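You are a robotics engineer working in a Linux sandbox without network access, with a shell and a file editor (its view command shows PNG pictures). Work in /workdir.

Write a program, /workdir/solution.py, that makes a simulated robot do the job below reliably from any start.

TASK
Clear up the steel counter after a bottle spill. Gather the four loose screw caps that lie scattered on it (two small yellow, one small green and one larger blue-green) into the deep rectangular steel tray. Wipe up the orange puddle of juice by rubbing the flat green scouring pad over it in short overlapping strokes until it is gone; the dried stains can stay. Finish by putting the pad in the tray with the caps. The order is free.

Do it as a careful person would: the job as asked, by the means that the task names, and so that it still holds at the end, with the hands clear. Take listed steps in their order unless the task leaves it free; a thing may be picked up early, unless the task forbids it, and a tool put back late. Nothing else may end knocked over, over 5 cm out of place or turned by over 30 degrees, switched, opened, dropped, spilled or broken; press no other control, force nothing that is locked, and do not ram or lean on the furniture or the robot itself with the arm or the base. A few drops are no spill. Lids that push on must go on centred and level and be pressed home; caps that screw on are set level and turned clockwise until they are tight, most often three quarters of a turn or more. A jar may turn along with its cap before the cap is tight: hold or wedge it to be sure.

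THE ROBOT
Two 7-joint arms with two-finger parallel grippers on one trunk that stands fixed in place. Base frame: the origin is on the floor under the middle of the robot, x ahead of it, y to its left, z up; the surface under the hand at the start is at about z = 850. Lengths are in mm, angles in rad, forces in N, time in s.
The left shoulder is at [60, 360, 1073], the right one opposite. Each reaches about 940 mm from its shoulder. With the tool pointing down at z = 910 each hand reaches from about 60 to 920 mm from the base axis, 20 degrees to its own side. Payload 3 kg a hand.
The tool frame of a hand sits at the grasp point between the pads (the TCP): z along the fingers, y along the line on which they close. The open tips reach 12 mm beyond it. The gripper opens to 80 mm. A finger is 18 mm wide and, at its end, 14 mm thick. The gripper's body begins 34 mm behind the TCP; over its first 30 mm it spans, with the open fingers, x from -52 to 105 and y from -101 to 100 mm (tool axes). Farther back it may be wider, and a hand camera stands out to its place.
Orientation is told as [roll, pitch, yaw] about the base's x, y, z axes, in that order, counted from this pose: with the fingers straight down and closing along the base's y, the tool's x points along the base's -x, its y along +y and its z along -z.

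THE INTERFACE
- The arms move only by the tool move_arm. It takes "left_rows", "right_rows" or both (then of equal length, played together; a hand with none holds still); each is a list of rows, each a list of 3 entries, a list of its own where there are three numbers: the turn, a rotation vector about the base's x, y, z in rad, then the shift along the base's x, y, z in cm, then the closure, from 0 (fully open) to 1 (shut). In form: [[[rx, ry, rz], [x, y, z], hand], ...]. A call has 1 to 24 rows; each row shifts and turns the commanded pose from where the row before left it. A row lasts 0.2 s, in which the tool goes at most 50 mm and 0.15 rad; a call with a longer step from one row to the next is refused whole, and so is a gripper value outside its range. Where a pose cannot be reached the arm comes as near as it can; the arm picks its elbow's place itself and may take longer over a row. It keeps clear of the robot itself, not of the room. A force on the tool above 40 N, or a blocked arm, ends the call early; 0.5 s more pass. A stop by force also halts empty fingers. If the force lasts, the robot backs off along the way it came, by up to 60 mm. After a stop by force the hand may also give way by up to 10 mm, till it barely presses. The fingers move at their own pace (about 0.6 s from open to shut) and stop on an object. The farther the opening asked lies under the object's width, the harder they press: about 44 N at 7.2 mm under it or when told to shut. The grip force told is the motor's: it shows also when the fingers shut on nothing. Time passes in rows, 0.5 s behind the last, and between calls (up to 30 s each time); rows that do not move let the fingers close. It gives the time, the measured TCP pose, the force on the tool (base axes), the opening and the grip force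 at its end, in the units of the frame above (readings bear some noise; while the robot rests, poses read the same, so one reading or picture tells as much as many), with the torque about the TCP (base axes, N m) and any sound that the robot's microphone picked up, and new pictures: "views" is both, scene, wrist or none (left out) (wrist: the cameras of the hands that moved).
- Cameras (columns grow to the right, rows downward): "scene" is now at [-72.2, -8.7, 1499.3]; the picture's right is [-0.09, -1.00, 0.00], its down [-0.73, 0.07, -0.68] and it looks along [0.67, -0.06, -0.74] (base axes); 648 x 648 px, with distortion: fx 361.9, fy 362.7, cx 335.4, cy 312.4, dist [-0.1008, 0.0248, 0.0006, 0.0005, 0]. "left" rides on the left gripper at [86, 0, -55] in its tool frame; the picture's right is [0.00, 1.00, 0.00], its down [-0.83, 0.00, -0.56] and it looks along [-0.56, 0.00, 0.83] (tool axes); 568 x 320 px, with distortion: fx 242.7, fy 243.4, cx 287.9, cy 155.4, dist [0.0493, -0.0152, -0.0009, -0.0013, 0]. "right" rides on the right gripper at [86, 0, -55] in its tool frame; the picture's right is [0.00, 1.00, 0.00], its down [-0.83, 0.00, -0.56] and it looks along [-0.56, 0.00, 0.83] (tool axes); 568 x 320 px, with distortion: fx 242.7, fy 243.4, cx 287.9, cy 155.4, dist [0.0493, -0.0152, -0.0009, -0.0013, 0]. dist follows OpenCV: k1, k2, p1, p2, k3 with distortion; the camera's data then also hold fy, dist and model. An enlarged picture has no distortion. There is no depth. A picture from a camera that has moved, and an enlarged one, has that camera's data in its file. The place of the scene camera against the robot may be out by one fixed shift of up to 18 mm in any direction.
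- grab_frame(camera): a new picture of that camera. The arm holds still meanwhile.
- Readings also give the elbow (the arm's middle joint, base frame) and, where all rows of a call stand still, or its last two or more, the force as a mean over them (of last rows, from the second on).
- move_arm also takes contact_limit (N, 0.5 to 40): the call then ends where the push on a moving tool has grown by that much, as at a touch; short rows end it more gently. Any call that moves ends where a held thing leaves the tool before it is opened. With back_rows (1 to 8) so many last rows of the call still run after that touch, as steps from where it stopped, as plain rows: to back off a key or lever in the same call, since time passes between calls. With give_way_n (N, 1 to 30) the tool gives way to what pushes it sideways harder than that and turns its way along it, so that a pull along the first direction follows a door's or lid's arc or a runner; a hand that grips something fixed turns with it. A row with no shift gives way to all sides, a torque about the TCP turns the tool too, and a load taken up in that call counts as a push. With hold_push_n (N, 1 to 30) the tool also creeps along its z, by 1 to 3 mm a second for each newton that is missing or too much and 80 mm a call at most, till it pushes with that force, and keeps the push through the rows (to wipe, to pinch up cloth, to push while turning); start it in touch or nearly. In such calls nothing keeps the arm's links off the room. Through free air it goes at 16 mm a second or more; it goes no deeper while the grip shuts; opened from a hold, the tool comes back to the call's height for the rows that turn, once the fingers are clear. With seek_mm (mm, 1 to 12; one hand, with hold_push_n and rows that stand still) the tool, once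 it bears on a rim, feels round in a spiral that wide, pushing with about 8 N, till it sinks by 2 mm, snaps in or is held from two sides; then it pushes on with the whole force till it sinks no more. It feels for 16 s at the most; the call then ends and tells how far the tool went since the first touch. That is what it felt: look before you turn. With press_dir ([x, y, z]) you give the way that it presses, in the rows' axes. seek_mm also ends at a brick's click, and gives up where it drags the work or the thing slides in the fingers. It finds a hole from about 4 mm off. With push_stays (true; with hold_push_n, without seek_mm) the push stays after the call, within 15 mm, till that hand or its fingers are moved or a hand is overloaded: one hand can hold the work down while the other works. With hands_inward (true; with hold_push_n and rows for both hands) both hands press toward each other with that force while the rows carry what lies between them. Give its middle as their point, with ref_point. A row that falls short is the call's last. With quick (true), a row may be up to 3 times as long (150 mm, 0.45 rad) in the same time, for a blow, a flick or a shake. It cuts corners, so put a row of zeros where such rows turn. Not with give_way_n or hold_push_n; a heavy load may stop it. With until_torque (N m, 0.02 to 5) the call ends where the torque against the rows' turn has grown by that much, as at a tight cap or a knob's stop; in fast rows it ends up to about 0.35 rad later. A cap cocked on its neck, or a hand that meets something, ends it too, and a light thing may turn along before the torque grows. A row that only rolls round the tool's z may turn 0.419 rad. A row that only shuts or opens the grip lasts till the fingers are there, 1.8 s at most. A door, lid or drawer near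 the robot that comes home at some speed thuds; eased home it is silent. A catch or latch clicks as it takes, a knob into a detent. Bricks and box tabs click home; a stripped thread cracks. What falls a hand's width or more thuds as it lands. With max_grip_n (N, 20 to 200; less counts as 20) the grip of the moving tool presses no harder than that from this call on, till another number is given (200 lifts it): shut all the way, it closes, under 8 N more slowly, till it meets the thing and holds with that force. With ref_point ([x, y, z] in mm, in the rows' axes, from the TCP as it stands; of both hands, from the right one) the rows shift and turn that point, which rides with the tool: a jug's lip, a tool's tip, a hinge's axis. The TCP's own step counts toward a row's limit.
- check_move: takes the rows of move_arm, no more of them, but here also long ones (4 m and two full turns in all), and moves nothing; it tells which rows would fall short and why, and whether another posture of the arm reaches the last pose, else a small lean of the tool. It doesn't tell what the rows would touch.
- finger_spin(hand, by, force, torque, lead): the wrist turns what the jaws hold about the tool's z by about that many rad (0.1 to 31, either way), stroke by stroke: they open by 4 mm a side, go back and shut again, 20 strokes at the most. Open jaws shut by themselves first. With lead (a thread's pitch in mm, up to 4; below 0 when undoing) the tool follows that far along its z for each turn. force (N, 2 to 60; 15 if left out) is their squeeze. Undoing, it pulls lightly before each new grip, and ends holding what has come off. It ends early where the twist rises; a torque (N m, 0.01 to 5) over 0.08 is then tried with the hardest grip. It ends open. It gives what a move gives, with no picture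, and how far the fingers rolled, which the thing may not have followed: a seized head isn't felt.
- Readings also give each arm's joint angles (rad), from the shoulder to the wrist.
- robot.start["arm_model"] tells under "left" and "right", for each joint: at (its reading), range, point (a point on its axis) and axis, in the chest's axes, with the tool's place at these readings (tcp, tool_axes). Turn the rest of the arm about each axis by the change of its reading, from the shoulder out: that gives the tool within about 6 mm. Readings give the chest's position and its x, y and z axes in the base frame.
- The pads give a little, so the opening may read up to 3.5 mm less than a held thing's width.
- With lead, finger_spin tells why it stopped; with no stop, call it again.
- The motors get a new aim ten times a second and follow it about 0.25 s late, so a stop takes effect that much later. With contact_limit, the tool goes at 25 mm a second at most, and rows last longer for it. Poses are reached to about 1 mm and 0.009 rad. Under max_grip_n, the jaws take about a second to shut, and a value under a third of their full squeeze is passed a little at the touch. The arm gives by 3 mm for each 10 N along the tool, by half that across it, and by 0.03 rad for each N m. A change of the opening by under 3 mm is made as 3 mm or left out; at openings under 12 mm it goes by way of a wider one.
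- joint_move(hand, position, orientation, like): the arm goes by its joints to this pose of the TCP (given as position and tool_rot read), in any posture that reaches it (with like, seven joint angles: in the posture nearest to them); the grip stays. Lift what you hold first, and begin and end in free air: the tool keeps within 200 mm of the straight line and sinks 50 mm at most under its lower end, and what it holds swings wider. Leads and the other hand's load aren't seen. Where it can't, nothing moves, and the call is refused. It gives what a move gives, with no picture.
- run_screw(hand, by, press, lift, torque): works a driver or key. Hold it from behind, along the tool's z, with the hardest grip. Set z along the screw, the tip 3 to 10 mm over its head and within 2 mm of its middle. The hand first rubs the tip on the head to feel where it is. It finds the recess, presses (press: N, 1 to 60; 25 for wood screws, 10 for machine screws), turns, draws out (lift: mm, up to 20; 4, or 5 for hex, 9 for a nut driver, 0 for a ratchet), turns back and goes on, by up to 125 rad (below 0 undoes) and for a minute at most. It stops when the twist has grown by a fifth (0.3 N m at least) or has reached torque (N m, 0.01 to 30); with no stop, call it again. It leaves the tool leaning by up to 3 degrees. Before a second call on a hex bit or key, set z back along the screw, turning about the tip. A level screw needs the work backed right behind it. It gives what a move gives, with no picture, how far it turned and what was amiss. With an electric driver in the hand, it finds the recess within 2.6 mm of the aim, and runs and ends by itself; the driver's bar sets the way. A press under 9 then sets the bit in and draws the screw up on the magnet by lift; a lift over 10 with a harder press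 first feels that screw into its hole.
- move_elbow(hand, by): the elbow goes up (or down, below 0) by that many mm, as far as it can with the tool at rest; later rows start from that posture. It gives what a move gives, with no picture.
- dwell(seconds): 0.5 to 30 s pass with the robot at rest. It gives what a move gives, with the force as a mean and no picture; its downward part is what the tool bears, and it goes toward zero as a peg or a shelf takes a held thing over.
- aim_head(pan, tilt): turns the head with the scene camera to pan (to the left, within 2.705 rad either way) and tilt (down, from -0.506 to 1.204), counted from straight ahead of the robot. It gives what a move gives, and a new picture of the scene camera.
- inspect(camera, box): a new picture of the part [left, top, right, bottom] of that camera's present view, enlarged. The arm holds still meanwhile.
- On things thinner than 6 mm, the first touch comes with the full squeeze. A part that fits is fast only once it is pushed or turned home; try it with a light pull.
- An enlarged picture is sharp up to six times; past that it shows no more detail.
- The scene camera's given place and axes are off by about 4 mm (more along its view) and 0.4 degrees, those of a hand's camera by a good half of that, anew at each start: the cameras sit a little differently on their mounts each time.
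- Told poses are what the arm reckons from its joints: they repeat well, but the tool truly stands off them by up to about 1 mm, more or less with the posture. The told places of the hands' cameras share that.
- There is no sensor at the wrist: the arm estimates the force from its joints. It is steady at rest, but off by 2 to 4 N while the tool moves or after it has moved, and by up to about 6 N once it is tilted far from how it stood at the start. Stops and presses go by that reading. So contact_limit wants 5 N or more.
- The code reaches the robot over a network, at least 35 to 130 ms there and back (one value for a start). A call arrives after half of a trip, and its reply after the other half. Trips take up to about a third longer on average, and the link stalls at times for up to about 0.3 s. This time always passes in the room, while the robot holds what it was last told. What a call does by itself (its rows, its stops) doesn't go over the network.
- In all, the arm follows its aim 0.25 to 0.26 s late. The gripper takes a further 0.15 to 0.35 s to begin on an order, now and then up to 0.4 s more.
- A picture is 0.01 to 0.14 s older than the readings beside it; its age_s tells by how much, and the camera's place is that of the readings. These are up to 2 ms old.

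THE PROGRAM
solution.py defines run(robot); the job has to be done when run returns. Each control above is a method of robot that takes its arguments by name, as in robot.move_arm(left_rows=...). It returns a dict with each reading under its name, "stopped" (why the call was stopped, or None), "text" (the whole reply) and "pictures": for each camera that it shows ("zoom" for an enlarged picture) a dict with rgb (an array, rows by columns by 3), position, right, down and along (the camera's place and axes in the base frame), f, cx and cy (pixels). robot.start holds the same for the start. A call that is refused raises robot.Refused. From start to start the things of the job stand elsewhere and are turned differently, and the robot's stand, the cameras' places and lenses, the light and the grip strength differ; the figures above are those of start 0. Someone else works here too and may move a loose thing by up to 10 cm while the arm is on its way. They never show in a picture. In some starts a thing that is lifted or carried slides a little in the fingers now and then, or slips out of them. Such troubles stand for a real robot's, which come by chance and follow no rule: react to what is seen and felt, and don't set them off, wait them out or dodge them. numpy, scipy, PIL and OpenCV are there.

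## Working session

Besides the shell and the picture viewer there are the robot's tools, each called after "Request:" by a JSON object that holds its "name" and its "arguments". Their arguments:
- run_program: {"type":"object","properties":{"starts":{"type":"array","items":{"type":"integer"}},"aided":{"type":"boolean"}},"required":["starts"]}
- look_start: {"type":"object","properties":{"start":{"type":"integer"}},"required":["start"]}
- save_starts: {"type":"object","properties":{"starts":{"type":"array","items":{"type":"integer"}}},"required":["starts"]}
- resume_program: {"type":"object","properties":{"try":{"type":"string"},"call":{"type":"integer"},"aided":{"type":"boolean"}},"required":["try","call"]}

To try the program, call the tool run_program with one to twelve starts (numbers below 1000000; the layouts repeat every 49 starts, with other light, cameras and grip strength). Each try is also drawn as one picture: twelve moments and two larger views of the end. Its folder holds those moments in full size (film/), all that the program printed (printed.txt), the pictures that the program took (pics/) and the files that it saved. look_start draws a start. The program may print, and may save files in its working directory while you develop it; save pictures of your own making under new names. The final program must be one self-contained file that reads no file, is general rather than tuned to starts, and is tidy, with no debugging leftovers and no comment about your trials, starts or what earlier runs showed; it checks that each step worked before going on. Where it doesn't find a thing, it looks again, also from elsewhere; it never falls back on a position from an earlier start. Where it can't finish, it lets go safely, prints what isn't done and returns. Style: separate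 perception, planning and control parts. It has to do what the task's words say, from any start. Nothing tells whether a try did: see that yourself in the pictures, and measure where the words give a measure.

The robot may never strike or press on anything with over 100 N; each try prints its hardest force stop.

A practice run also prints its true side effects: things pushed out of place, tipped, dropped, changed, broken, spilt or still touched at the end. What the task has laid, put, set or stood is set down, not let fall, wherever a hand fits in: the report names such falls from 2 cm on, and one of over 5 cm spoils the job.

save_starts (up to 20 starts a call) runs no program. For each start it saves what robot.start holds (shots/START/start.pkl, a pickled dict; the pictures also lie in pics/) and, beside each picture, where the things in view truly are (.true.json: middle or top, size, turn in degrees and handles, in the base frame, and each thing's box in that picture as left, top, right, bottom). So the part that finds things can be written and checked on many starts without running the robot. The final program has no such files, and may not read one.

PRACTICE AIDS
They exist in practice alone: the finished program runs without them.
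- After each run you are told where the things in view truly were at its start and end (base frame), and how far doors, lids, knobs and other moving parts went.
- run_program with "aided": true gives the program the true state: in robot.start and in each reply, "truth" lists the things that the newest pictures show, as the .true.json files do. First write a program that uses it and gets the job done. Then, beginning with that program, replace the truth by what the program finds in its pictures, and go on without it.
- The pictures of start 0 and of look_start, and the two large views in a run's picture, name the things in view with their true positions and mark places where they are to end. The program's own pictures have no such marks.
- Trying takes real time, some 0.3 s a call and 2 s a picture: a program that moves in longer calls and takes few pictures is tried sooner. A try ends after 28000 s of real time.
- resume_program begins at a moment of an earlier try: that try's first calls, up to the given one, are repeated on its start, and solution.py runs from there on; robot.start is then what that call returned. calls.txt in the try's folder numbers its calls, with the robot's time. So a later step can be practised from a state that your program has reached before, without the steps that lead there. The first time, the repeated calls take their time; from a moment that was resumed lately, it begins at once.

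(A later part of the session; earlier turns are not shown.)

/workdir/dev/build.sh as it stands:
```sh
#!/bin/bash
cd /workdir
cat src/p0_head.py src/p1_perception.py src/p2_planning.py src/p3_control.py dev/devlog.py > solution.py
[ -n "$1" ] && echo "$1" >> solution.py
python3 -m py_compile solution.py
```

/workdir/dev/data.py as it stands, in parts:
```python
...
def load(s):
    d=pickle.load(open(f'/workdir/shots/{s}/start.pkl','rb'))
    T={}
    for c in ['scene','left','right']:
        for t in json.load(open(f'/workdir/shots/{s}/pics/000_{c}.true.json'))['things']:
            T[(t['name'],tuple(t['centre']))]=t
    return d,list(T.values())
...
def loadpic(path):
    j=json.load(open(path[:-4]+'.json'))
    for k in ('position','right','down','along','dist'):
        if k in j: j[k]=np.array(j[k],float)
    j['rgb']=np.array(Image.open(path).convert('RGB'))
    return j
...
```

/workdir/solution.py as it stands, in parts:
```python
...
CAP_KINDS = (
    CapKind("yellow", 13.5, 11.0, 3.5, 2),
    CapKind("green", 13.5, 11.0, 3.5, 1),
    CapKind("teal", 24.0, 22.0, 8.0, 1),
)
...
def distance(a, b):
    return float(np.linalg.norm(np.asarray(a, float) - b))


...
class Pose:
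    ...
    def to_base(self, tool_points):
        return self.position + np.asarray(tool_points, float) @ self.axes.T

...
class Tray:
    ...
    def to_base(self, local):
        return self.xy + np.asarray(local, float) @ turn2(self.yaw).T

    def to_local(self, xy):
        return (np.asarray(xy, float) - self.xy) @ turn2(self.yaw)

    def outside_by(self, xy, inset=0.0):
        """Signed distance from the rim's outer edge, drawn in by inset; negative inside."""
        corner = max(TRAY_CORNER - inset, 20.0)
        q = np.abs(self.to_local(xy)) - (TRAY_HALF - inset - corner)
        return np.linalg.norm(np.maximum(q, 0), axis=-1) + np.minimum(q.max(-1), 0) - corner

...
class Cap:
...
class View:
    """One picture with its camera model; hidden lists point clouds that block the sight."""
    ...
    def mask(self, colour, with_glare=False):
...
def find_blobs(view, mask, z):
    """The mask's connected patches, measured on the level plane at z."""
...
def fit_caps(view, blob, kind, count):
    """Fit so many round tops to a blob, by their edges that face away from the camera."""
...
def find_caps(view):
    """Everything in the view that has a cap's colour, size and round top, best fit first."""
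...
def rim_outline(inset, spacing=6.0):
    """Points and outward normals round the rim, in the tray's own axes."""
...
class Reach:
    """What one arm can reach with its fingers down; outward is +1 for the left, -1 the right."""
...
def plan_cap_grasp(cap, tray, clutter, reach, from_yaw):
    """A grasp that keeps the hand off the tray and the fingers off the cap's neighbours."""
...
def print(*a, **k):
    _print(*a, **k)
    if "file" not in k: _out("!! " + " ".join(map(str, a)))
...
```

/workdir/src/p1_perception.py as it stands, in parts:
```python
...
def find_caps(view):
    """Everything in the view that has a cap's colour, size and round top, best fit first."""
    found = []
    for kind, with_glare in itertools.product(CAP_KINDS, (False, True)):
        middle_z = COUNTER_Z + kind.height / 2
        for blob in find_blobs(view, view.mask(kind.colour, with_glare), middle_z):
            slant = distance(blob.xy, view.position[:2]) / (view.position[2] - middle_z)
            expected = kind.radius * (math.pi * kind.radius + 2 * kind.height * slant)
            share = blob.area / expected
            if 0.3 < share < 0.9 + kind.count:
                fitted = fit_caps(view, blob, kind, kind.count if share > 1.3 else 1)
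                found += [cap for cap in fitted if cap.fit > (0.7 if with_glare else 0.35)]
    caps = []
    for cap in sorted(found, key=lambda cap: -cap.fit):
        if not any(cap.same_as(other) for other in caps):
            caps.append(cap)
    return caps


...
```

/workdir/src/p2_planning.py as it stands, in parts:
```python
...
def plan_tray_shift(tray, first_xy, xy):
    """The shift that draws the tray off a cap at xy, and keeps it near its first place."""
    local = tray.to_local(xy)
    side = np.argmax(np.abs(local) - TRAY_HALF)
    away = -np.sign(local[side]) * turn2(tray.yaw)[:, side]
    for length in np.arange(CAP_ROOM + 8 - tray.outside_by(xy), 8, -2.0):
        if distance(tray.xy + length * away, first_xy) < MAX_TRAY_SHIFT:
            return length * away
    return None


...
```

```bash
cd /workdir; sed -n 331,700p src/p3_control.py
```

```text
        """Up over the tray's rim if the hand is lower than that, then straight to pose."""
        if arm.pose.position[2] < travel_z - 15:
            return [(self.way_up(arm.pose, travel_z), STEADY), (pose, FAST)]
        return [(pose, FAST)]

    def make_way(self, worker, work_xy):
        """Take the other arm out of the worker's way."""
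        other = next(arm for arm in self.rig.arms if arm is not worker)
        waiting = plan_waiting(self.tray, other.reach, work_xy)
        if distance(other.pose.position, waiting.position) > 60:
            other.move(self.legs_to(other, waiting))

    def choose_arm(self, xy, plan):
        """The arm for a thing at xy, and its plan; the one on that side of the tray comes first."""
        for arm in sorted(self.rig.arms, key=lambda arm: arm.reach.outward * (self.tray.xy[1] - xy[1])):
            pose = arm.load is None and plan(arm.reach)
            if pose and reaches_tray(self.tray, arm.reach):
                self.make_way(arm, xy)
                return arm, pose
        raise StepFailed("neither hand can take the thing where it lies")

    def lay_in_tray(self, arm, plan, travel_z):
        """Carry the load over the tray and lower it until it rests there."""
        self.make_way(arm, self.tray.xy)
        for _ in range(3):
            rest = plan()
            if rest is None:
                raise StepFailed("no place in the tray is within reach")
            log("rest", rest, room_within(rest, self.tray), arm.reach.stretch(rest))
            arm.move(self.legs_to(arm, rest.at_z(travel_z), travel_z), views="both")
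            arm.check_load()
            if self.follow_tray():
                continue
            short = arm.feel_to(rest)
            arm.check_load()
            if short < 40:
                return rest
            arm.move([(arm.pose.at_z(travel_z), STEADY)])
        raise StepFailed("the way into the tray is not clear")

    def put_back(self, arm):
        """Set the load down where it was picked up, or else right where the hand is."""
        try:
            above = self.way_up(arm.picked_at, PAD_TRAVEL_Z)
            arm.move(self.legs_to(arm, above, PAD_TRAVEL_Z))
            arm.feel_to(arm.picked_at)
        except StepFailed:
            if arm.holds_load:
                arm.feel_to(arm.pose.at_z(COUNTER_Z + FINGER_REACH + 2))
        if isinstance(arm.load, Cap) and arm.holds_load:
            self.leave_cap(arm)

    def let_go(self):
        """Set down whatever a hand still holds, and draw the hands up."""
        for arm in self.rig.arms:
            if arm.load is not None:
                arm.grip(0.0, rows=4)
            if arm.holds_load:
                self.put_back(arm)
            if arm.load is not None:
                arm.release()
            if arm.pose.position[2] < TRAVEL_Z - 15:
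                self.rig.play({arm: arm.rows([(self.way_up(arm.pose), SLOW)])})

    # The caps.

    def gather_caps(self):
        while any(self.lacking(kind) for kind in CAP_KINDS):
            cap = self.next_cap()
            if cap is None:
                self.viewpoint += 1
                raise StepFailed("a cap is not in sight")
            if self.trouble(cap) and self.tray.outside_by(cap.xy) < CAP_ROOM:
                self.make_room(cap)
            self.loose = [other for other in self.loose if not cap.same_as(other)]
            self.setbacks.append(cap)
            arm = self.pick_cap(cap)
            self.setbacks.pop()
            self.store_cap(arm)

    def trouble(self, cap):
        """How often picking a cap at this place has failed."""
        return sum(cap.same_as(other) for other in self.setbacks)

    def next_cap(self):
        """Of the likeliest caps, the one that has given least trouble; then from right to left."""
        wanted = []
        for kind in CAP_KINDS:
            hopeful = [cap for cap in of_kind(self.loose, kind) if self.trouble(cap) <= 2 * cap.sightings]
            hopeful.sort(key=lambda cap: (self.trouble(cap) - 2 * cap.sightings, -cap.fit))
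            wanted += hopeful[:self.lacking(kind)]
        return min(wanted, key=lambda cap: (self.trouble(cap), cap.xy[1]), default=None)

    def make_room(self, cap):
        """Ease the tray a little away from a cap that lies too close to it for the hand."""
        if self.tray_home is None:
            self.tray_home = self.tray.xy
        shift = plan_tray_shift(self.tray, self.tray_home, cap.xy)
        if shift is None:
            return
        arm, touch = self.choose_arm(
            self.tray.xy + shift, lambda reach: plan_tray_push(self.tray, shift, reach))
        clear = touch.shifted(-25 * shift / np.linalg.norm(shift))
        log("shift tray", shift, touch)
        arm.set_opening(PINCH_OPENING)
        arm.move(self.legs_to(arm, clear.at_z(TRAVEL_Z)))
        arm.move([(clear, GUARDED)], contact_limit=TOUCH_N)
        self.rig.play({arm: arm.rows([(touch.shifted(shift), CREEP)])}, contact_limit=TRAY_PUSH_N)
        arm.move([(touch, SLOW), (touch.at_z(TRAVEL_Z), STEADY)])
        self.survey()

    def sight_cap(self, arm, cap):
        """The cap as the hand's camera now sees it, wherever it lies, and the clutter round it."""
        view = self.rig.view(arm.side)
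        seen = of_kind(sort_caps([view], self.tray)[1], cap.kind)
        if not seen:
            return None, []
        cap = min(seen, key=lambda other: distance(other.xy, cap.xy) - 100 * other.fit)
        return cap, coloured_spots(view, cap.xy, 110.0)

    def pick_cap(self, cap):
        """Come over the cap, find it afresh, see on the way down that it is still there, and grip."""
        clutter = [other.xy for other in self.loose]
        arm, grasp = self.choose_arm(
            cap.xy, lambda reach: plan_cap_grasp(cap, self.tray, clutter, reach, reach.working_yaw))
        arm.set_opening(2 * (cap.kind.radius + CAP_GAP))
        doubted = None
        for _ in range(5):
            arm.move(self.legs_to(arm, grasp.backed_to(TRAVEL_Z)), views="both")
            self.follow_tray()
            name = f"the {cap.kind.colour} cap"
            cap, clutter = self.sight_cap(arm, cap)
            if cap is None:
                raise StepFailed(f"{name} is not where it was seen")
            grasp = plan_cap_grasp(cap, self.tray, clutter, arm.reach, grasp.yaw)
            log("hover", cap, grasp, grasp and room_beside(grasp, self.tray))
            if grasp is None:
                raise StepFailed(f"no grasp reaches {name}")
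            if distance(grasp.backed_to(TRAVEL_Z).position, arm.pose.position) > 40:
                continue
            arm.move([(grasp.backed_to(TRAVEL_Z), STEADY)])
            near = grasp.backed_to(COUNTER_Z + cap.kind.height + FINGER_REACH + 15)
            arm.move([(near, GUARDED)], contact_limit=TOUCH_N, views="wrist")
            seen, _ = self.sight_cap(arm, cap)
            log("near", seen)
            if seen and distance(seen.xy, cap.xy) < 10:
                grasp = grasp.shifted((seen.xy - cap.xy) / 3)
            elif doubted is None or distance(doubted.xy, cap.xy) > 4:
                doubted = cap
                continue
            if arm.feel_to(grasp) > 4:
                raise StepFailed(f"the fingers met something beside {name}")
            arm.grip(0.0, max_grip_n=CAP_GRIP_N)
            arm.take(cap, grasp)
            return arm
        raise StepFailed("the cap does not keep its place")

    def leave_cap(self, arm):
        """Open the jaws, rise a little, and give the cap as seen lying there.

        A cap that clings to a finger is prised off against the surface under it.
        """
        held, down = arm.load, arm.pose
        arm.release()
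        for tilt in PRISE_TILTS + (None,):
            arm.move([(self.way_up(down, down.position[2] + 30), STEADY)], views="wrist")
            view = self.rig.view(arm.side)
            for cap in of_kind(find_caps(view), held.kind):
                if distance(cap.xy, down.position[:2]) < 20:
                    return cap
            if not cap_at_fingers(view, held.kind, arm.pose, arm.opening):
                raise StepFailed(f"the {held.kind.colour} cap is not where it was set down")
            log("CLINGS")
            if tilt:
                arm.prise(tilt, 40.0)
        arm.load = held
        raise StepFailed(f"the {held.kind.colour} cap clings to a finger")

    def store_cap(self, arm):
        kind, grasp = arm.load.kind, arm.picked_at
        rest = self.lay_in_tray(
            arm, lambda: plan_cap_rest(kind, grasp, self.tray, self.stored, arm.reach), TRAVEL_Z)
        self.stored.append(self.leave_cap(arm))
        log("placed", self.stored[-1])
        arm.move([(rest.at_z(TRAVEL_Z), STEADY)])

    # The pad.

    def use_pad(self):
        """Wipe up the puddle with the pad, and lay the pad in the tray."""
        if self.pad is None:
            self.viewpoint += 1
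            raise StepFailed("the pad is not in sight")
        if self.wiped and self.pad_stored:
            return
        arm = self.pick_pad()
        if not self.wiped:
            self.wipe(arm)
        self.store_pad(arm)

    def pick_pad(self):
        """Come over the pad, find it afresh, see on the way down that it is still there, and pinch."""
        arm, pinch = self.choose_arm(
            self.pad.xy, lambda reach: plan_pad_pinch(self.pad, self.tray, reach, reach.working_yaw))
        arm.set_opening(PINCH_OPENING)
        doubted = None
        for _ in range(5):
            arm.move(self.legs_to(arm, pinch.at_z(PAD_LOOK_Z)), views="both")
            self.follow_tray()
            pad = find_pad(self.rig.view(arm.side))
            pinch = pad and plan_pad_pinch(pad, self.tray, arm.reach, pinch.yaw)
            log("pad hover", pad, pinch)
            if pinch is None:
                raise StepFailed("the pad is not where it was seen")
            if distance(pinch.position[:2], arm.pose.position[:2]) > 30:
                continue
            arm.move([(pinch.at_z(TRAVEL_Z), STEADY)])
            arm.move([(pinch.at_z(pinch.position[2] + 30), GUARDED)], contact_limit=TOUCH_N, views="wrist")
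            still_there = pad_lies_at(self.rig.view(arm.side), pad)
            log("pad near", still_there)
            if still_there or (doubted and distance(doubted.xy, pad.xy) < 6):
                self.pinch_pad(arm, pad, pinch)
                return arm
            doubted = pad
        raise StepFailed("the pad does not keep its place")

    def pinch_pad(self, arm, pad, pinch):
        """Press the open fingers on the pad and shut them, so that it rises in a fold between them."""
        push = PINCH_PUSH_N[min(self.failed_pinches, len(PINCH_PUSH_N) - 1)]
        arm.feel_to(pinch.at_z(pinch.position[2] - 2))
        arm.grip(PINCH_OPENING, rows=5, hold_push_n=push, max_grip_n=PAD_GRIP_N)
        arm.grip(0.0, rows=6, hold_push_n=push)
        self.pad = None
        self.failed_pinches += 1
        arm.take(pad, pinch)
        arm.move([(pinch.at_z(PAD_HOVER_Z + 4), SLOW)])
        arm.check_load()
        self.failed_pinches -= 1

    def carry_pad(self, arm, goal, **options):
        arm.move([(pose, STEADY) for pose in plan_pad_carry(arm.pose, goal, self.tray)], **options)
        arm.check_load()

    def wipe(self, arm):
        """Rub the pad over the puddle, and over whatever is left of it, until it is gone."""
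        yaw = arm.pose.yaw
        if self.puddle is None:
            self.look_under_pad(arm)
        self.make_way(arm, self.puddle.xy)
        juice = self.puddle.outline
        for _ in range(WIPE_PASSES):
            strokes = plan_strokes(juice, yaw, self.tray)
            if len(strokes) < 2:
                raise StepFailed("the tray leaves no room to wipe")
            self.rub(arm, strokes)
            self.carry_pad(arm, plan_pad_aside(self.puddle, yaw, self.tray, arm.reach), views="both")
            juice = self.check_puddle()
            if self.wiped:
                return
        raise StepFailed("some juice is left")

    def look_under_pad(self, arm):
        """Take the pad away from where it lay, in case it hid the puddle."""
        away = replace(plan_look(self.tray, arm.reach), yaw=arm.pose.yaw, lean=0.0)
        arm.move(self.legs_to(arm, away), views="both")
        self.note_puddle(find_puddle(self.rig.view("scene")))
        if self.puddle is None:
            self.viewpoint += 1
            raise StepFailed("the puddle is not in sight")

    def rub(self, arm, strokes):
        """Press the pad on the counter, follow the strokes, and lift it off."""
        self.carry_pad(arm, strokes[0].at_z(PAD_HOVER_Z))
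        if arm.feel_to(strokes[0]) > 20:
            raise StepFailed("the pad met something above the counter")
        arm.grip(0.0, rows=3, hold_push_n=WIPE_PUSH_N)
        level = arm.pose.position[2]
        rows = arm.rows([(pose.at_z(level), WIPE_STEP) for pose in strokes[1:]])
        stopped = self.rig.play({arm: rows}, hold_push_n=WIPE_PUSH_N)
        if stopped:
            raise StepFailed(f"the strokes were cut short ({stopped})")
        arm.move([(strokes[-1].at_z(PAD_HOVER_Z + 4), SLOW)])
        arm.check_load()

    def check_puddle(self):
        """Look closely at the puddle's place; gives the spots where juice is left."""
        view = self.rig.scene_close_up(self.puddle.xy, 110.0)
        juice = juice_left(view, self.puddle)
        self.wiped = len(juice) < JUICE_SPECK
        log("juice left", len(juice), view.shows(self.puddle.xy, 45.0))
        return juice

    def store_pad(self, arm):
        yaw = arm.pose.yaw
        rest = self.lay_in_tray(
            arm, lambda: plan_pad_rest(self.tray, self.stored, arm.reach, yaw), PAD_TRAVEL_Z)
        arm.release()
        arm.move([(rest.at_z(PAD_TRAVEL_Z), STEADY)], views="wrist")
        self.pad = find_pad(self.rig.view(arm.side))
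        log("pad placed", self.pad)
        if not self.pad_stored:
            raise StepFailed("the pad does not lie in the tray")

    # The whole.

    def final_check(self):
        """See how the counter and the tray now stand, and leave the hands clear of both."""
        self.survey()
        self.raise_hands()
        if self.puddle is not None:
            self.check_puddle()

    def undone(self):
        items = [f"a {kind.colour} cap is not in the tray" for kind in CAP_KINDS if self.lacking(kind)]
        if not self.wiped:
            items.append("the puddle is not wiped up")
        if not self.pad_stored:
            items.append("the pad is not in the tray")
        return items

    def persist(self, step):
        """Do a step; after a failure let go, look again and retry."""
        for _ in range(ATTEMPTS):
            try:
                if not self.surveyed:
                    self.survey()
                step()
                return
            except StepFailed as failure:
                print(f"Looking again: {failure}.")
                self.surveyed = False
                with contextlib.suppress(StepFailed):
                    self.let_go()

    def run(self):
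        for _ in range(ROUNDS):
            for step in (self.gather_caps, self.use_pad, self.final_check):
                self.persist(step)
            if not self.undone():
                print("The caps and the pad are in the tray, and the puddle is wiped up.")
                return
        print("Not done: " + "; ".join(self.undone()) + ".")


def run(robot):
    Job(robot).run()
```

```bash
cd /workdir; grep -v "^\[" runs/014_start58717/log.txt | grep -v "^      T" | cut -c1-260 | head -80; cat dev/lib.py | head -40
```

```text
  # tray fit Tray[ 484.6 -223.7]76.8 1.45 1.00
  # tray fit Tray[ 484.7 -223.9]76.9 1.46 1.00
  # tray fit Tray[ 475.3 -230.2]75.9 1.67 0.51
  # survey Tray[ 475.3 -230.2]75.9 stored [] loose [green[395.6  25.4]0.73x2 yellow[495.8  36.5]0.72x3 yellow[ 425.2 -448.7]0.75x2 teal[ 523.9 -461.8]0.59x2 green[285.9  31.3]0.69x1] Pad[651.7 124.3]97.7/0.86 [497.9 174.1] [-9.4 -6.3  0. ]
  # shift tray [-13.7 -54.8] Pose[ 442.1 -362.6  938. ]y76l0
  # tray fit Tray[ 461.7 -288.8]76.0 1.49 1.00
  # tray fit Tray[ 461.4 -287.4]75.3 1.69 0.55
  # survey Tray[ 461.4 -287.4]75.3 stored [] loose [green[395.6  26. ]0.74x3 yellow[496.3  36.6]0.72x4 yellow[ 425.4 -449.7]0.73x1 teal[ 526.  -470.9]0.59x1 green[285.4  32.4]0.69x1 green[636.   36.9]0.48x1] Pad[651.3 125.7]98.0/0.87 [497.8 175.3] [-9.6 -5.   
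!! Looking again: neither hand can take the thing where it lies.
  # tray fit Tray[ 461.3 -287.2]76.0 1.50 1.00
  # tray fit Tray[ 461.7 -286.9]75.3 1.72 0.54
  # survey Tray[ 461.7 -286.9]75.3 stored [] loose [green[395.6  27. ]0.72x3 yellow[496.2  37.2]0.72x3 yellow[ 424.7 -450. ]0.70x1 green[285.6  32.7]0.69x1 green[636.8  39.3]0.54x1] Pad[651.8 126. ]98.2/0.86 [498.1 175.7] [-9.2 -4.6  0. ]
!! Looking again: neither hand can take the thing where it lies.
  # tray fit Tray[ 461.6 -286.8]76.0 1.50 1.00
  # tray fit Tray[ 461.8 -287. ]75.3 1.70 0.55
  # survey Tray[ 461.8 -287. ]75.3 stored [] loose [green[395.9  26.8]0.72x3 yellow[496.3  37.2]0.72x3 yellow[ 424.9 -449.9]0.70x1 green[285.8  32.8]0.69x1 green[636.   38.7]0.49x1] Pad[652.1 125.8]98.2/0.87 [498.2 175.4] [-9.  -4.9  0. ]
  # tray fit Tray[ 461.8 -286.9]75.9 1.49 1.00
  # hover green[392.   27.2]0.84x1 Pose[392.   27.2 865.5]y-95l0 78.04
  # near green[393.2  28. ]0.93x1
  # rest Pose[ 424.7 -251.4  865. ]y-195l0 15.40 624.12
  # tray fit Tray[ 457.9 -287.8]75.3 1.35 0.57
  # placed green[ 418.1 -250.2]0.86x1
  # tray fit Tray[ 461.8 -287.2]76.0 1.49 1.00
  # hover yellow[491.8  37.2]0.84x1 Pose[491.8  37.2 865.5]y-95l0 96.27
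  # near yellow[492.8  37. ]0.92x1
  # rest Pose[ 516.5 -275.6  865. ]y-15l12 14.14 662.12
  # tray fit Tray[ 459.6 -288. ]75.6 1.54 0.59
  # placed yellow[ 525.7 -278.1]0.86x1
  # shift tray [ 8.  30.6] Pose[ 496.5 -155.   938. ]y-105l0
  # tray fit Tray[ 469.4 -257.3]75.6 1.49 1.00
  # tray fit Tray[ 469.4 -258.5]74.8 1.68 0.54
  # survey Tray[ 469.4 -258.5]74.8 stored [yellow[ 526.8 -245. ]0.79x1 green[ 434.9 -221.2]0.80x1] loose [yellow[ 425.4 -449.1]0.74x1 green[285.9  31.2]0.70x1 green[644.   65.5]0.60x1] Pad[652.1 124.6]97.7/0.86 [498.3 174.3] [-9.  -6.1  0. ]
  # tray fit Tray[ 469.3 -258.5]75.6 1.49 1.00
  # hover yellow[ 423.9 -449.3]0.82x1 Pose[ 423.9 -449.3  865.5]y75l20 6.55
  # near yellow[ 423.2 -451.8]0.85x1
  # rest Pose[ 506.2 -294.4  865. ]y-15l0 15.40 363.09
  # tray fit Tray[ 468.5 -257.9]75.5 1.51 0.77
  # placed yellow[ 503.9 -293.5]0.90x1
!! Looking again: a cap is not in sight.
  # tray fit Tray[ 469.4 -258.7]75.7 1.48 1.00
  # tray fit Tray[ 469. -258.]75.1 1.68 0.54
  # survey Tray[ 469. -258.]75.1 stored [yellow[ 503.4 -291.4]0.80x1 yellow[ 526.5 -244.3]0.79x1 green[ 434.4 -220.4]0.78x1] loose [teal[ 526.8 -468.1]0.80x1 green[285.6  32.2]0.69x1 green[637.   62.5]0.59x1] Pad[648.3 117.5]97.8/0.93 [498.  174.9] [-9.4 -5.4 
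!! Looking again: neither hand can take the thing where it lies.
  # tray fit Tray[ 469.1 -258.1]75.7 1.49 1.00
  # tray fit Tray[ 468.7 -257.5]74.9 1.70 0.55
  # survey Tray[ 468.7 -257.5]74.9 stored [yellow[ 503.2 -291.2]0.80x1 yellow[ 526.2 -244.2]0.79x1 green[ 434.1 -219.9]0.80x1] loose [teal[ 526.4 -467.9]0.79x1 green[284.6  32.4]0.67x1 green[643.6  63.7]0.61x1] Pad[648.4 117.5]97.9/0.93 [497.6 175.3] [-9.7 -4.
!! Looking again: neither hand can take the thing where it lies.
  # tray fit Tray[ 468.6 -257.2]75.7 1.47 1.00
  # tray fit Tray[ 469.5 -257.7]74.7 1.68 0.55
  # survey Tray[ 469.5 -257.7]74.7 stored [yellow[ 503.7 -291.3]0.80x1 yellow[ 526.2 -244.6]0.80x1 green[ 434.6 -220.2]0.79x1] loose [teal[ 526.5 -467.7]0.79x1 green[286.1  32.3]0.69x1 green[644.   65.6]0.60x1] Pad[648.3 117.6]97.8/0.92 [498.6 175.1] [-8.9 -5.
!! Looking again: a cap is not in sight.
  # tray fit Tray[ 469.6 -257.8]75.7 1.42 1.00
  # tray fit Tray[ 469.4 -256.3]74.9 1.71 0.55
  # survey Tray[ 469.4 -256.3]74.9 stored [yellow[ 503.7 -290.7]0.80x1 yellow[ 526.5 -243.5]0.80x1 green[ 434.7 -219. ]0.80x1] loose [green[327.5  64.3]0.58x1 teal[ 525.8 -469.7]0.77x1 green[286.4  34. ]0.69x1 green[639.3  63.2]0.60x1] Pad[651.9 127. ]97.7/0.8
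!! Looking again: a cap is not in sight.
  # tray fit Tray[ 469.4 -256.3]75.7 1.47 1.00
  # tray fit Tray[ 469.1 -258.5]74.5 1.68 0.55
  # survey Tray[ 469.1 -258.5]74.5 stored [yellow[ 503.4 -291.5]0.80x1 yellow[ 526.5 -244.4]0.79x1 green[ 434.5 -220.1]0.80x1] loose [green[597.9  95. ]0.50x1 green[285.8  31.6]0.68x1 green[639.6  66.5]0.59x1] Pad[651.4 124.6]97.7/0.87 [498.  174.2] [-9.4 -5.9
!! Looking again: a cap is not in sight.
  # tray fit Tray[ 469.1 -258.5]75.7 1.47 1.00
  # tray fit Tray[ 469.3 -257.8]74.7 1.69 0.55
  # survey Tray[ 469.3 -257.8]74.7 stored [yellow[ 503.5 -291.4]0.80x1 yellow[ 526.7 -244.4]0.78x1 green[ 434.3 -220.1]0.78x1] loose [teal[ 526.8 -468. ]0.80x1 green[285.7  32.2]0.68x1 green[643.   66.1]0.60x1] Pad[648.1 117.1]97.9/0.94 [498.1 175. ] [-9.2 -5.
  # tray fit Tray[ 469.4 -257.6]75.7 1.46 1.00
  # tray fit Tray[ 469.2 -257.9]74.8 1.67 0.55
  # survey Tray[ 469.2 -257.9]74.8 stored [yellow[ 503.7 -291.7]0.80x1 yellow[ 526.4 -244.7]0.79x1 green[ 434.5 -220.7]0.78x1] loose [teal[ 526.8 -467.4]0.80x1 green[285.4  31.9]0.69x1 green[639.4  62.3]0.59x1] Pad[648.2 117.7]97.7/0.93 [497.9 174.9] [-9.4 -5.
!! ['a teal cap is not in the tray']
import math
import numpy as np
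import cv2
from scipy.spatial.transform import Rotation as Rot
R0 = np.diag([-1.0, 1.0, -1.0])
def tool_R(yaw=0.0, pitch=0.0, roll=0.0):
    return Rot.from_euler('xyz', [roll, pitch, yaw]).as_matrix() @ R0
class Arm:
    def __init__(s, robot, side, shared):
        s.robot, s.side, s.sh, s.grip = robot, side, shared, 0.0
    @property
    def p(s): return np.array(s.sh['last'][s.side + '_position'], float)
    @property
    def R(s):
        r, p, y = s.sh['last'][s.side + '_tool_rot']; return tool_R(y, p, r)
    @property
    def F(s): return np.array(s.sh['last'][s.side + '_contact_force'], float)
    @property
    def w(s): return s.sh['last'][s.side + '_gripper_width']
    def rows(s, rows, **kw):
        r = s.robot.move_arm(**{s.side + '_rows': rows}, **kw)
        s.sh['last'] = r
        print(f"t={r['clock']:.1f} {s.side} p={s.p} rot={r[s.side+'_tool_rot']} F={s.F} M={r[s.side+'_moment']} w={s.w} g={r[s.side+'_grip_force']} stop={r['stopped']}")
        return r
    def go(s, p=None, R=None, grip=None, step=45.0, astep=0.14, **kw):
        p = s.p if p is None else np.array(p, float)
        R = s.R if R is None else R
        if grip is not None: s.grip = grip
        d = p - s.p; rv = Rot.from_matrix(R @ s.R.T).as_rotvec()
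        n = max(1, math.ceil(np.linalg.norm(d) / step), math.ceil(np.linalg.norm(rv) / astep))
        row = [(rv / n).tolist(), (d / n / 10).tolist(), s.grip]
        while n > 0:
            k = min(n, 24); n -= k
            kk = dict(kw)
            if n: kk.pop('views', None)
            r = s.rows([row] * k, **kk)
            if r['stopped']: break
        return r
    def still(s, n=1, grip=None, **kw):
        if grip is not None: s.grip = grip
```

```bash
cd /workdir; cat > dev/t14.py <<'E'
import sys, pickle, glob, math, numpy as np
sys.path.insert(0,'/workdir')
import solution as S
st=pickle.load(open(glob.glob('shots/*/start.pkl')[0],'rb'))
reaches=[S.Reach(np.add(st["chest position"], st["arm_model"][s]["point"][0]), o) for s,o in (("left",1),("right",-1))]
print(reaches)
tray=S.Tray(np.array([469.1,-258.]),math.radians(75.1))
cap=S.Cap(S.CAP_KINDS[2],np.array([526.8,-468.1]))
print(tray.outside_by(cap.xy), tray.to_local(cap.xy))
print(S.plan_cap_grasp(cap,tray,[],reaches[1],reaches[1].working_yaw))
# minimal outside distance for which a grasp exists, round the tray
for kind in (S.CAP_KINDS[0],S.CAP_KINDS[2]):
  for yawd in (75,100):
    tray=S.Tray(np.array([469.1,-230.]),math.radians(yawd))
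    pts,nrm=S.rim_outline(0.0,spacing=50)
    out=[]
    for p,n in zip(pts,nrm):
        for d in range(8,80,4):
            xy=tray.to_base(p+n*d)
            if any(S.plan_cap_grasp(S.Cap(kind,xy),tray,[],r,r.working_yaw) for r in reaches): break
        out.append((tuple(xy.round().astype(int).tolist()),d))
    print(kind.colour,yawd,out)
E
python3 dev/t14.py
```

```text
[Reach(shoulder=array([  60.1,  359.9, 1072.9]), outward=1), Reach(shoulder=array([  60.1, -360.1, 1072.9]), outward=-1)]
26.92947027681153 [-188.2 -109.8]
None
yellow 75 [((423, -25), 24), ((354, -58), 24), ((351, -66), 24), ((338, -115), 24), ((325, -163), 24), ((312, -211), 24), ((299, -260), 24), ((286, -308), 24), ((285, -313), 24), ((319, -382), 24), ((327, -385), 24), ((375, -398), 24), ((423, -411), 24), ((472, -424), 24), ((515, -435), 24), ((585, -402), 24), ((587, -394), 24), ((600, -345), 24), ((613, -297), 24), ((626, -249), 24), ((639, -200), 24), ((652, -152), 24), ((653, -147), 24), ((619, -78), 24), ((612, -75), 24), ((563, -62), 24), ((515, -49), 24), ((467, -36), 24)]
yellow 100 [((341, -63), 24), ((292, -123), 24), ((293, -132), 24), ((302, -181), 24), ((310, -230), 24), ((319, -279), 24), ((328, -329), 24), ((336, -378), 24), ((337, -383), 24), ((397, -431), 24), ((405, -431), 24), ((455, -422), 24), ((504, -413), 24), ((553, -405), 24), ((598, -397), 24), ((650, -337), 28), ((649, -328), 28), ((648, -277), 36), ((628, -230), 24), ((619, -181), 24), ((611, -131), 24), ((602, -82), 24), ((601, -77), 24), ((541, -29), 24), ((533, -29), 24), ((483, -38), 24), ((434, -47), 24), ((385, -55), 24)]
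teal 75 [((424, -21), 28), ((350, -57), 28), ((347, -65), 28), ((334, -114), 28), ((321, -162), 28), ((308, -210), 28), ((295, -258), 28), ((282, -307), 28), ((281, -312), 28), ((317, -386), 28), ((326, -389), 28), ((374, -402), 28), ((422, -415), 28), ((471, -428), 28), ((514, -439), 28), ((588, -403), 28), ((591, -395), 28), ((604, -346), 28), ((617, -298), 28), ((630, -250), 28), ((643, -202), 28), ((656, -153), 28), ((657, -148), 28), ((621, -74), 28), ((613, -71), 28), ((564, -58), 28), ((516, -45), 28), ((468, -32), 28)]
teal 100 [((340, -59), 28), ((288, -123), 28), ((289, -132), 28), ((298, -182), 28), ((306, -231), 28), ((315, -280), 28), ((324, -329), 28), ((332, -379), 28), ((333, -383), 28), ((397, -435), 28), ((406, -435), 28), ((455, -426), 28), ((505, -417), 28), ((554, -408), 28), ((598, -401), 28), ((654, -336), 32), ((649, -328), 28), ((652, -276), 40), ((632, -229), 28), ((623, -180), 28), ((615, -131), 28), ((606, -81), 28), ((605, -77), 28), ((541, -25), 28), ((532, -25), 28), ((483, -34), 28), ((434, -43), 28), ((384, -52), 28)]
```

```bash
cd /workdir; grep -n "not where it was set" -B6 runs/014_start104583/log.txt | cut -c1-220; ls runs/014_start104583/pics | sed -n 60,100p | tr '\n' ' '; cat dev/data.py | head -40
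```

```text
30-  # rest Pose[ 499.9 -112.   865. ]y148l0 15.40 416.98
31-[54] t=48.5 r Pose[ 498.7 -112.   995.3]y148l-0 F=[ 0.1 -0.7 -0.4] w=46.5 g=21.5  
32-  # tray fit Tray[ 552.  -114.7]57.8 1.52 0.66
33-[64] t=54.8 r Pose[ 501.1 -112.6  873.5]y148l-0 F=[-0.5 -1.6  1.1] w=46.5 g=21.3 cont8.0 stopped in row 20 (right hand): the force on the tool changed by as much as was asked; the commanded pose now lies on the row's 
34-[66] t=56.1 r Pose[ 501.  -112.7  873.4]y148l-0 F=[-0.3 -1.6  1.2] w=60.5 g=0.1  
35-[67] t=57.1 r Pose[ 500.7 -111.9  904.1]y148l0 F=[-0.6 -0.7 -1.1] w=60.5 g=0.1  
36:!! Looking again: the teal cap is not where it was set down.
045_left.png 049_left.json 049_left.png 049_scene.json 049_scene.png 053_left.json 053_left.png 055_left.json 055_left.png 055_right.json 055_right.png 055_scene.json 055_scene.png 056_right.json 056_right.png 062_left.json 062_left.png 062_right.json 062_right.png 062_scene.json 062_scene.png 063_right.json 063_right.png 065_left.json 065_left.png 065_scene.json 065_scene.png 067_left.json 067_left.png 071_left.json 071_left.png 071_scene.json 071_scene.png 074_left.json 074_left.png 077_left.json 077_left.png 077_right.json 077_right.png 077_scene.json 077_scene.png import json,pickle,glob,os
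import numpy as np, cv2
from PIL import Image
def load(s):
    d=pickle.load(open(f'/workdir/shots/{s}/start.pkl','rb'))
    T={}
    for c in ['scene','left','right']:
        for t in json.load(open(f'/workdir/shots/{s}/pics/000_{c}.true.json'))['things']:
            T[(t['name'],tuple(t['centre']))]=t
    return d,list(T.values())
def starts(): return sorted(int(os.path.basename(p)) for p in glob.glob('/workdir/shots/*'))
def loadpic(path):
    j=json.load(open(path[:-4]+'.json'))
    for k in ('position','right','down','along','dist'):
        if k in j: j[k]=np.array(j[k],float)
    j['rgb']=np.array(Image.open(path).convert('RGB'))
    return j
def tray(T): return [t for t in T if t['name']=='steel pan'][0]
def caps(T): return [t for t in T if t['name']=='lid' and t['centre'][2]<900]
```

View /workdir/runs/014_start104583/pics/039_right.png

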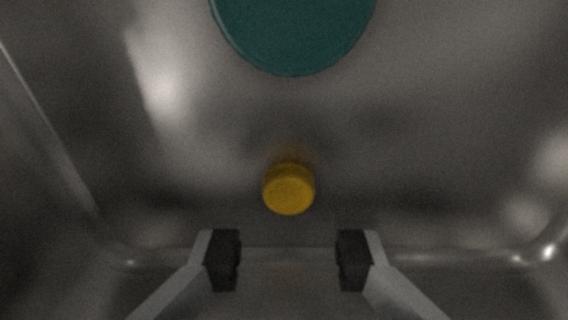

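```bash
cd /workdir; ls runs/014_start104583/pics | grep png | sed -n 1,30p | tr '\n' ' '; sed -n 1,40p runs/014_start104583/calls.txt | cut -c1-130
```

```text
000_left.png 000_right.png 000_scene.png 001_left.png 001_right.png 001_scene.png 002_right.png 012_left.png 012_right.png 012_scene.png 014_right.png 015_right.png 015_scene.png 017_right.png 021_right.png 021_scene.png 025_right.png 027_left.png 027_right.png 027_scene.png 028_right.png 029_right.png 029_scene.png 031_right.png 035_right.png 035_scene.png 039_right.png 043_left.png 043_scene.png 045_left.png 1 2.9 s move_arm
2 6.6 s move_arm
3 9.8 s move_arm
4 12.0 s move_arm
5 14.9 s move_arm
6 20.2 s move_arm
7 21.4 s move_arm
8 24.0 s move_arm
9 26.2 s move_arm
10 27.5 s move_arm
11 30.0 s move_arm
12 33.6 s move_arm
13 35.5 s move_arm
14 40.0 s move_arm
15 42.4 s move_arm
16 44.9 s move_arm
17 48.5 s move_arm
18 54.8 s move_arm
19 56.1 s move_arm
20 57.1 s move_arm
21 59.7 s move_arm
22 63.9 s move_arm
23 66.8 s move_arm
24 69.6 s move_arm
25 70.7 s move_arm
26 75.5 s move_arm
27 77.5 s move_arm
28 79.4 s move_arm
29 84.7 s move_arm
30 91.2 s move_arm
31 93.0 s move_arm
32 94.0 s move_arm
33 95.4 s move_arm
34 97.6 s move_arm
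35 99.2 s move_arm
36 100.3 s move_arm
37 105.0 s move_arm
38 107.1 s move_arm
39 109.0 s move_arm
40 112.4 s move_arm
```

```bash
cd /workdir; cat > dev/t15.py <<'E'
import sys, math, numpy as np
sys.path.insert(0,'/workdir'); sys.path.insert(0,'/workdir/dev')
import solution as S, data, cv2
p=data.loadpic('runs/014_start104583/pics/025_right.png')
v=S.View(p)
k=S.CAP_KINDS[2]
for g in (False,True):
    m=v.mask('teal',g)
    for b in S.find_blobs(v,m,861):
        slant=S.distance(b.xy,v.position[:2])/(v.position[2]-861)
        print(g,b.xy,b.area,b.area/(k.radius*(math.pi*k.radius+2*k.height*slant)),S.fit_caps(v,b,k,1))
print(S.find_caps(v))
print(v.hsv[120:200:10,288])
E
python3 dev/t15.py
```

```text
False [ 503.4 -120.5] 425.74820921116043 0.16005302771931565 [Cap(kind=CapKind(colour='teal', radius=24.0, height=22.0, free_skirt=8.0, count=1), xy=array([ 496.9, -109.5]), fit=0.812596321105957, sightings=1)]
False [ 520.6 -130.7] 13.294965803390369 0.005440179829930026 [Cap(kind=CapKind(colour='teal', radius=24.0, height=22.0, free_skirt=8.0, count=1), xy=array([ 496.1, -109.2]), fit=0.8522716760635376, sightings=1)]
True [472.8 -96.9] 7.260745425126515 0.002361859818363603 [Cap(kind=CapKind(colour='teal', radius=24.0, height=22.0, free_skirt=8.0, count=1), xy=array([ 496.8, -109.4]), fit=0.8523349165916443, sightings=1)]
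True [ 471.5 -107.2] 15.846491834614426 0.0052246745014053915 [Cap(kind=CapKind(colour='teal', radius=24.0, height=22.0, free_skirt=8.0, count=1), xy=array([ 496.5, -109.2]), fit=0.8509538173675537, sightings=1)]
True [492.1 -89.1] 96.51073883823119 0.032677590801122695 [Cap(kind=CapKind(colour='teal', radius=24.0, height=22.0, free_skirt=8.0, count=1), xy=array([ 497.1, -109.1]), fit=0.8492832183837891, sightings=1)]
True [ 503.  -115.3] 781.1856299618958 0.2901860710300103 [Cap(kind=CapKind(colour='teal', radius=24.0, height=22.0, free_skirt=8.0, count=1), xy=array([ 497. , -109.3]), fit=0.8273019790649414, sightings=1)]
True [ 520.6 -130.7] 13.294965803390369 0.005440179829930026 [Cap(kind=CapKind(colour='teal', radius=24.0, height=22.0, free_skirt=8.0, count=1), xy=array([ 496.1, -109.2]), fit=0.8522716760635376, sightings=1)]
[]
[[180.9   0.    0.2]
 [174.5   0.2   0.2]
 [184.3   0.3   0.1]
 [182.5   0.3   0.1]
 [182.3   0.5   0.1]
 [187.    0.3   0.2]
 [179.5   0.5   0.1]
 [187.2   0.2   0.2]]
```

View /workdir/runs/014_start104583/pics/025_right.png

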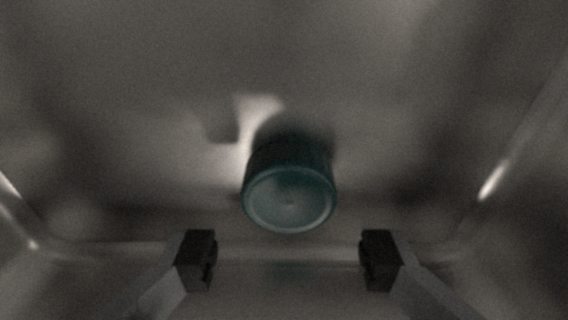

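```bash
cd /workdir; cp solution.py /tmp/sol_old.py; cat dev/t13.py; python3 - <<'E'
import re
p='src/p1_perception.py'; s=open(p).read()
s=s.replace("""            if 0.3 < share < 0.9 + kind.count:
                fitted = fit_caps(view, blob, kind, kind.count if share > 1.3 else 1)
                found += [cap for cap in fitted if cap.fit > (0.7 if with_glare else 0.35)]
""","""            if 0.15 < share < 0.9 + kind.count:
                least_fit = 0.78 if share < 0.3 else 0.7 if with_glare else 0.35
                fitted = fit_caps(view, blob, kind, kind.count if share > 1.3 else 1)
                found += [cap for cap in fitted if cap.fit > least_fit]
""")
open(p,'w').write(s)
p='src/p2_planning.py'; s=open(p).read()
s=s.replace("tray.outside_by(xy), 8, -2.0)","tray.outside_by(xy), 3, -2.0)")
open(p,'w').write(s)
E
dev/build.sh
```

```text
import sys,json,glob,re; sys.path.insert(0,'/workdir'); sys.path.insert(0,'/workdir/dev'); sys.path.insert(0,'/tmp')
import numpy as np, cv2, data
from multiprocessing import Pool
import solution as N, sol_old as O
def one(p):
    cv2.setNumThreads(1)
    pic=data.loadpic(p); out=[]
    vn,vo=N.View(pic),O.View(pic)
    a=[c for c in O.find_caps(vo) if c.fit>.35]; b=[c for c in N.find_caps(vn) if c.fit>.35]
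    for c in a:
        m=[np.linalg.norm(c.xy-k.xy) for k in b if k.kind.colour==c.kind.colour]
        if not m or min(m)>2.5: out.append('LOST %s%s f%.2f d%.0f'%(c.kind.colour,c.xy.round(),c.fit,min(m+[999])))
    for c in b:
        m=[np.linalg.norm(c.xy-k.xy) for k in a if k.kind.colour==c.kind.colour]
        if not m or min(m)>2.5: out.append('NEW %s%s f%.2f d%.0f'%(c.kind.colour,c.xy.round(),c.fit,min(m+[999])))
    pa,pb=O.find_pad(vo),N.find_pad(vn)
    if (pa is None)!=(pb is None) or (pa and (np.linalg.norm(pa.xy-pb.xy)>4 or abs(pa.fit-pb.fit)>.07)): out.append('PAD %s -> %s'%(pa and O._fmt(pa),pb and N._fmt(pb)))
    return p,out
fs=sorted(glob.glob('runs/010_start*/pics/0[0-5]*.png'))+sorted(glob.glob('shots/*/pics/*.png'))
fs=[f for f in fs if 'zoom' not in f]
with Pool(8) as P: R=P.map(one,fs)
print(len(fs))
for p,o in R:
    if o: print(p.replace('runs/009_start','').replace('pics/',''),o)
```

```bash
cd /workdir; nproc; time python3 dev/t13.py | cut -c1-150 | tail -50
```

```text
2
540
real	1m1.796s
user	1m45.769s
sys	0m8.913s
```

```bash
cd /workdir; dev/build.sh; cat dev/exp_drop.py >> solution.py; echo "dev_drops(Pad,2); dev_pad_only()" >> solution.py; python3 -m py_compile solution.py; python3 -c "print([s%49 for s in (1006,1028,1030,1033,492,545)])"
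```

```text
[26, 48, 1, 4, 2, 6]
```

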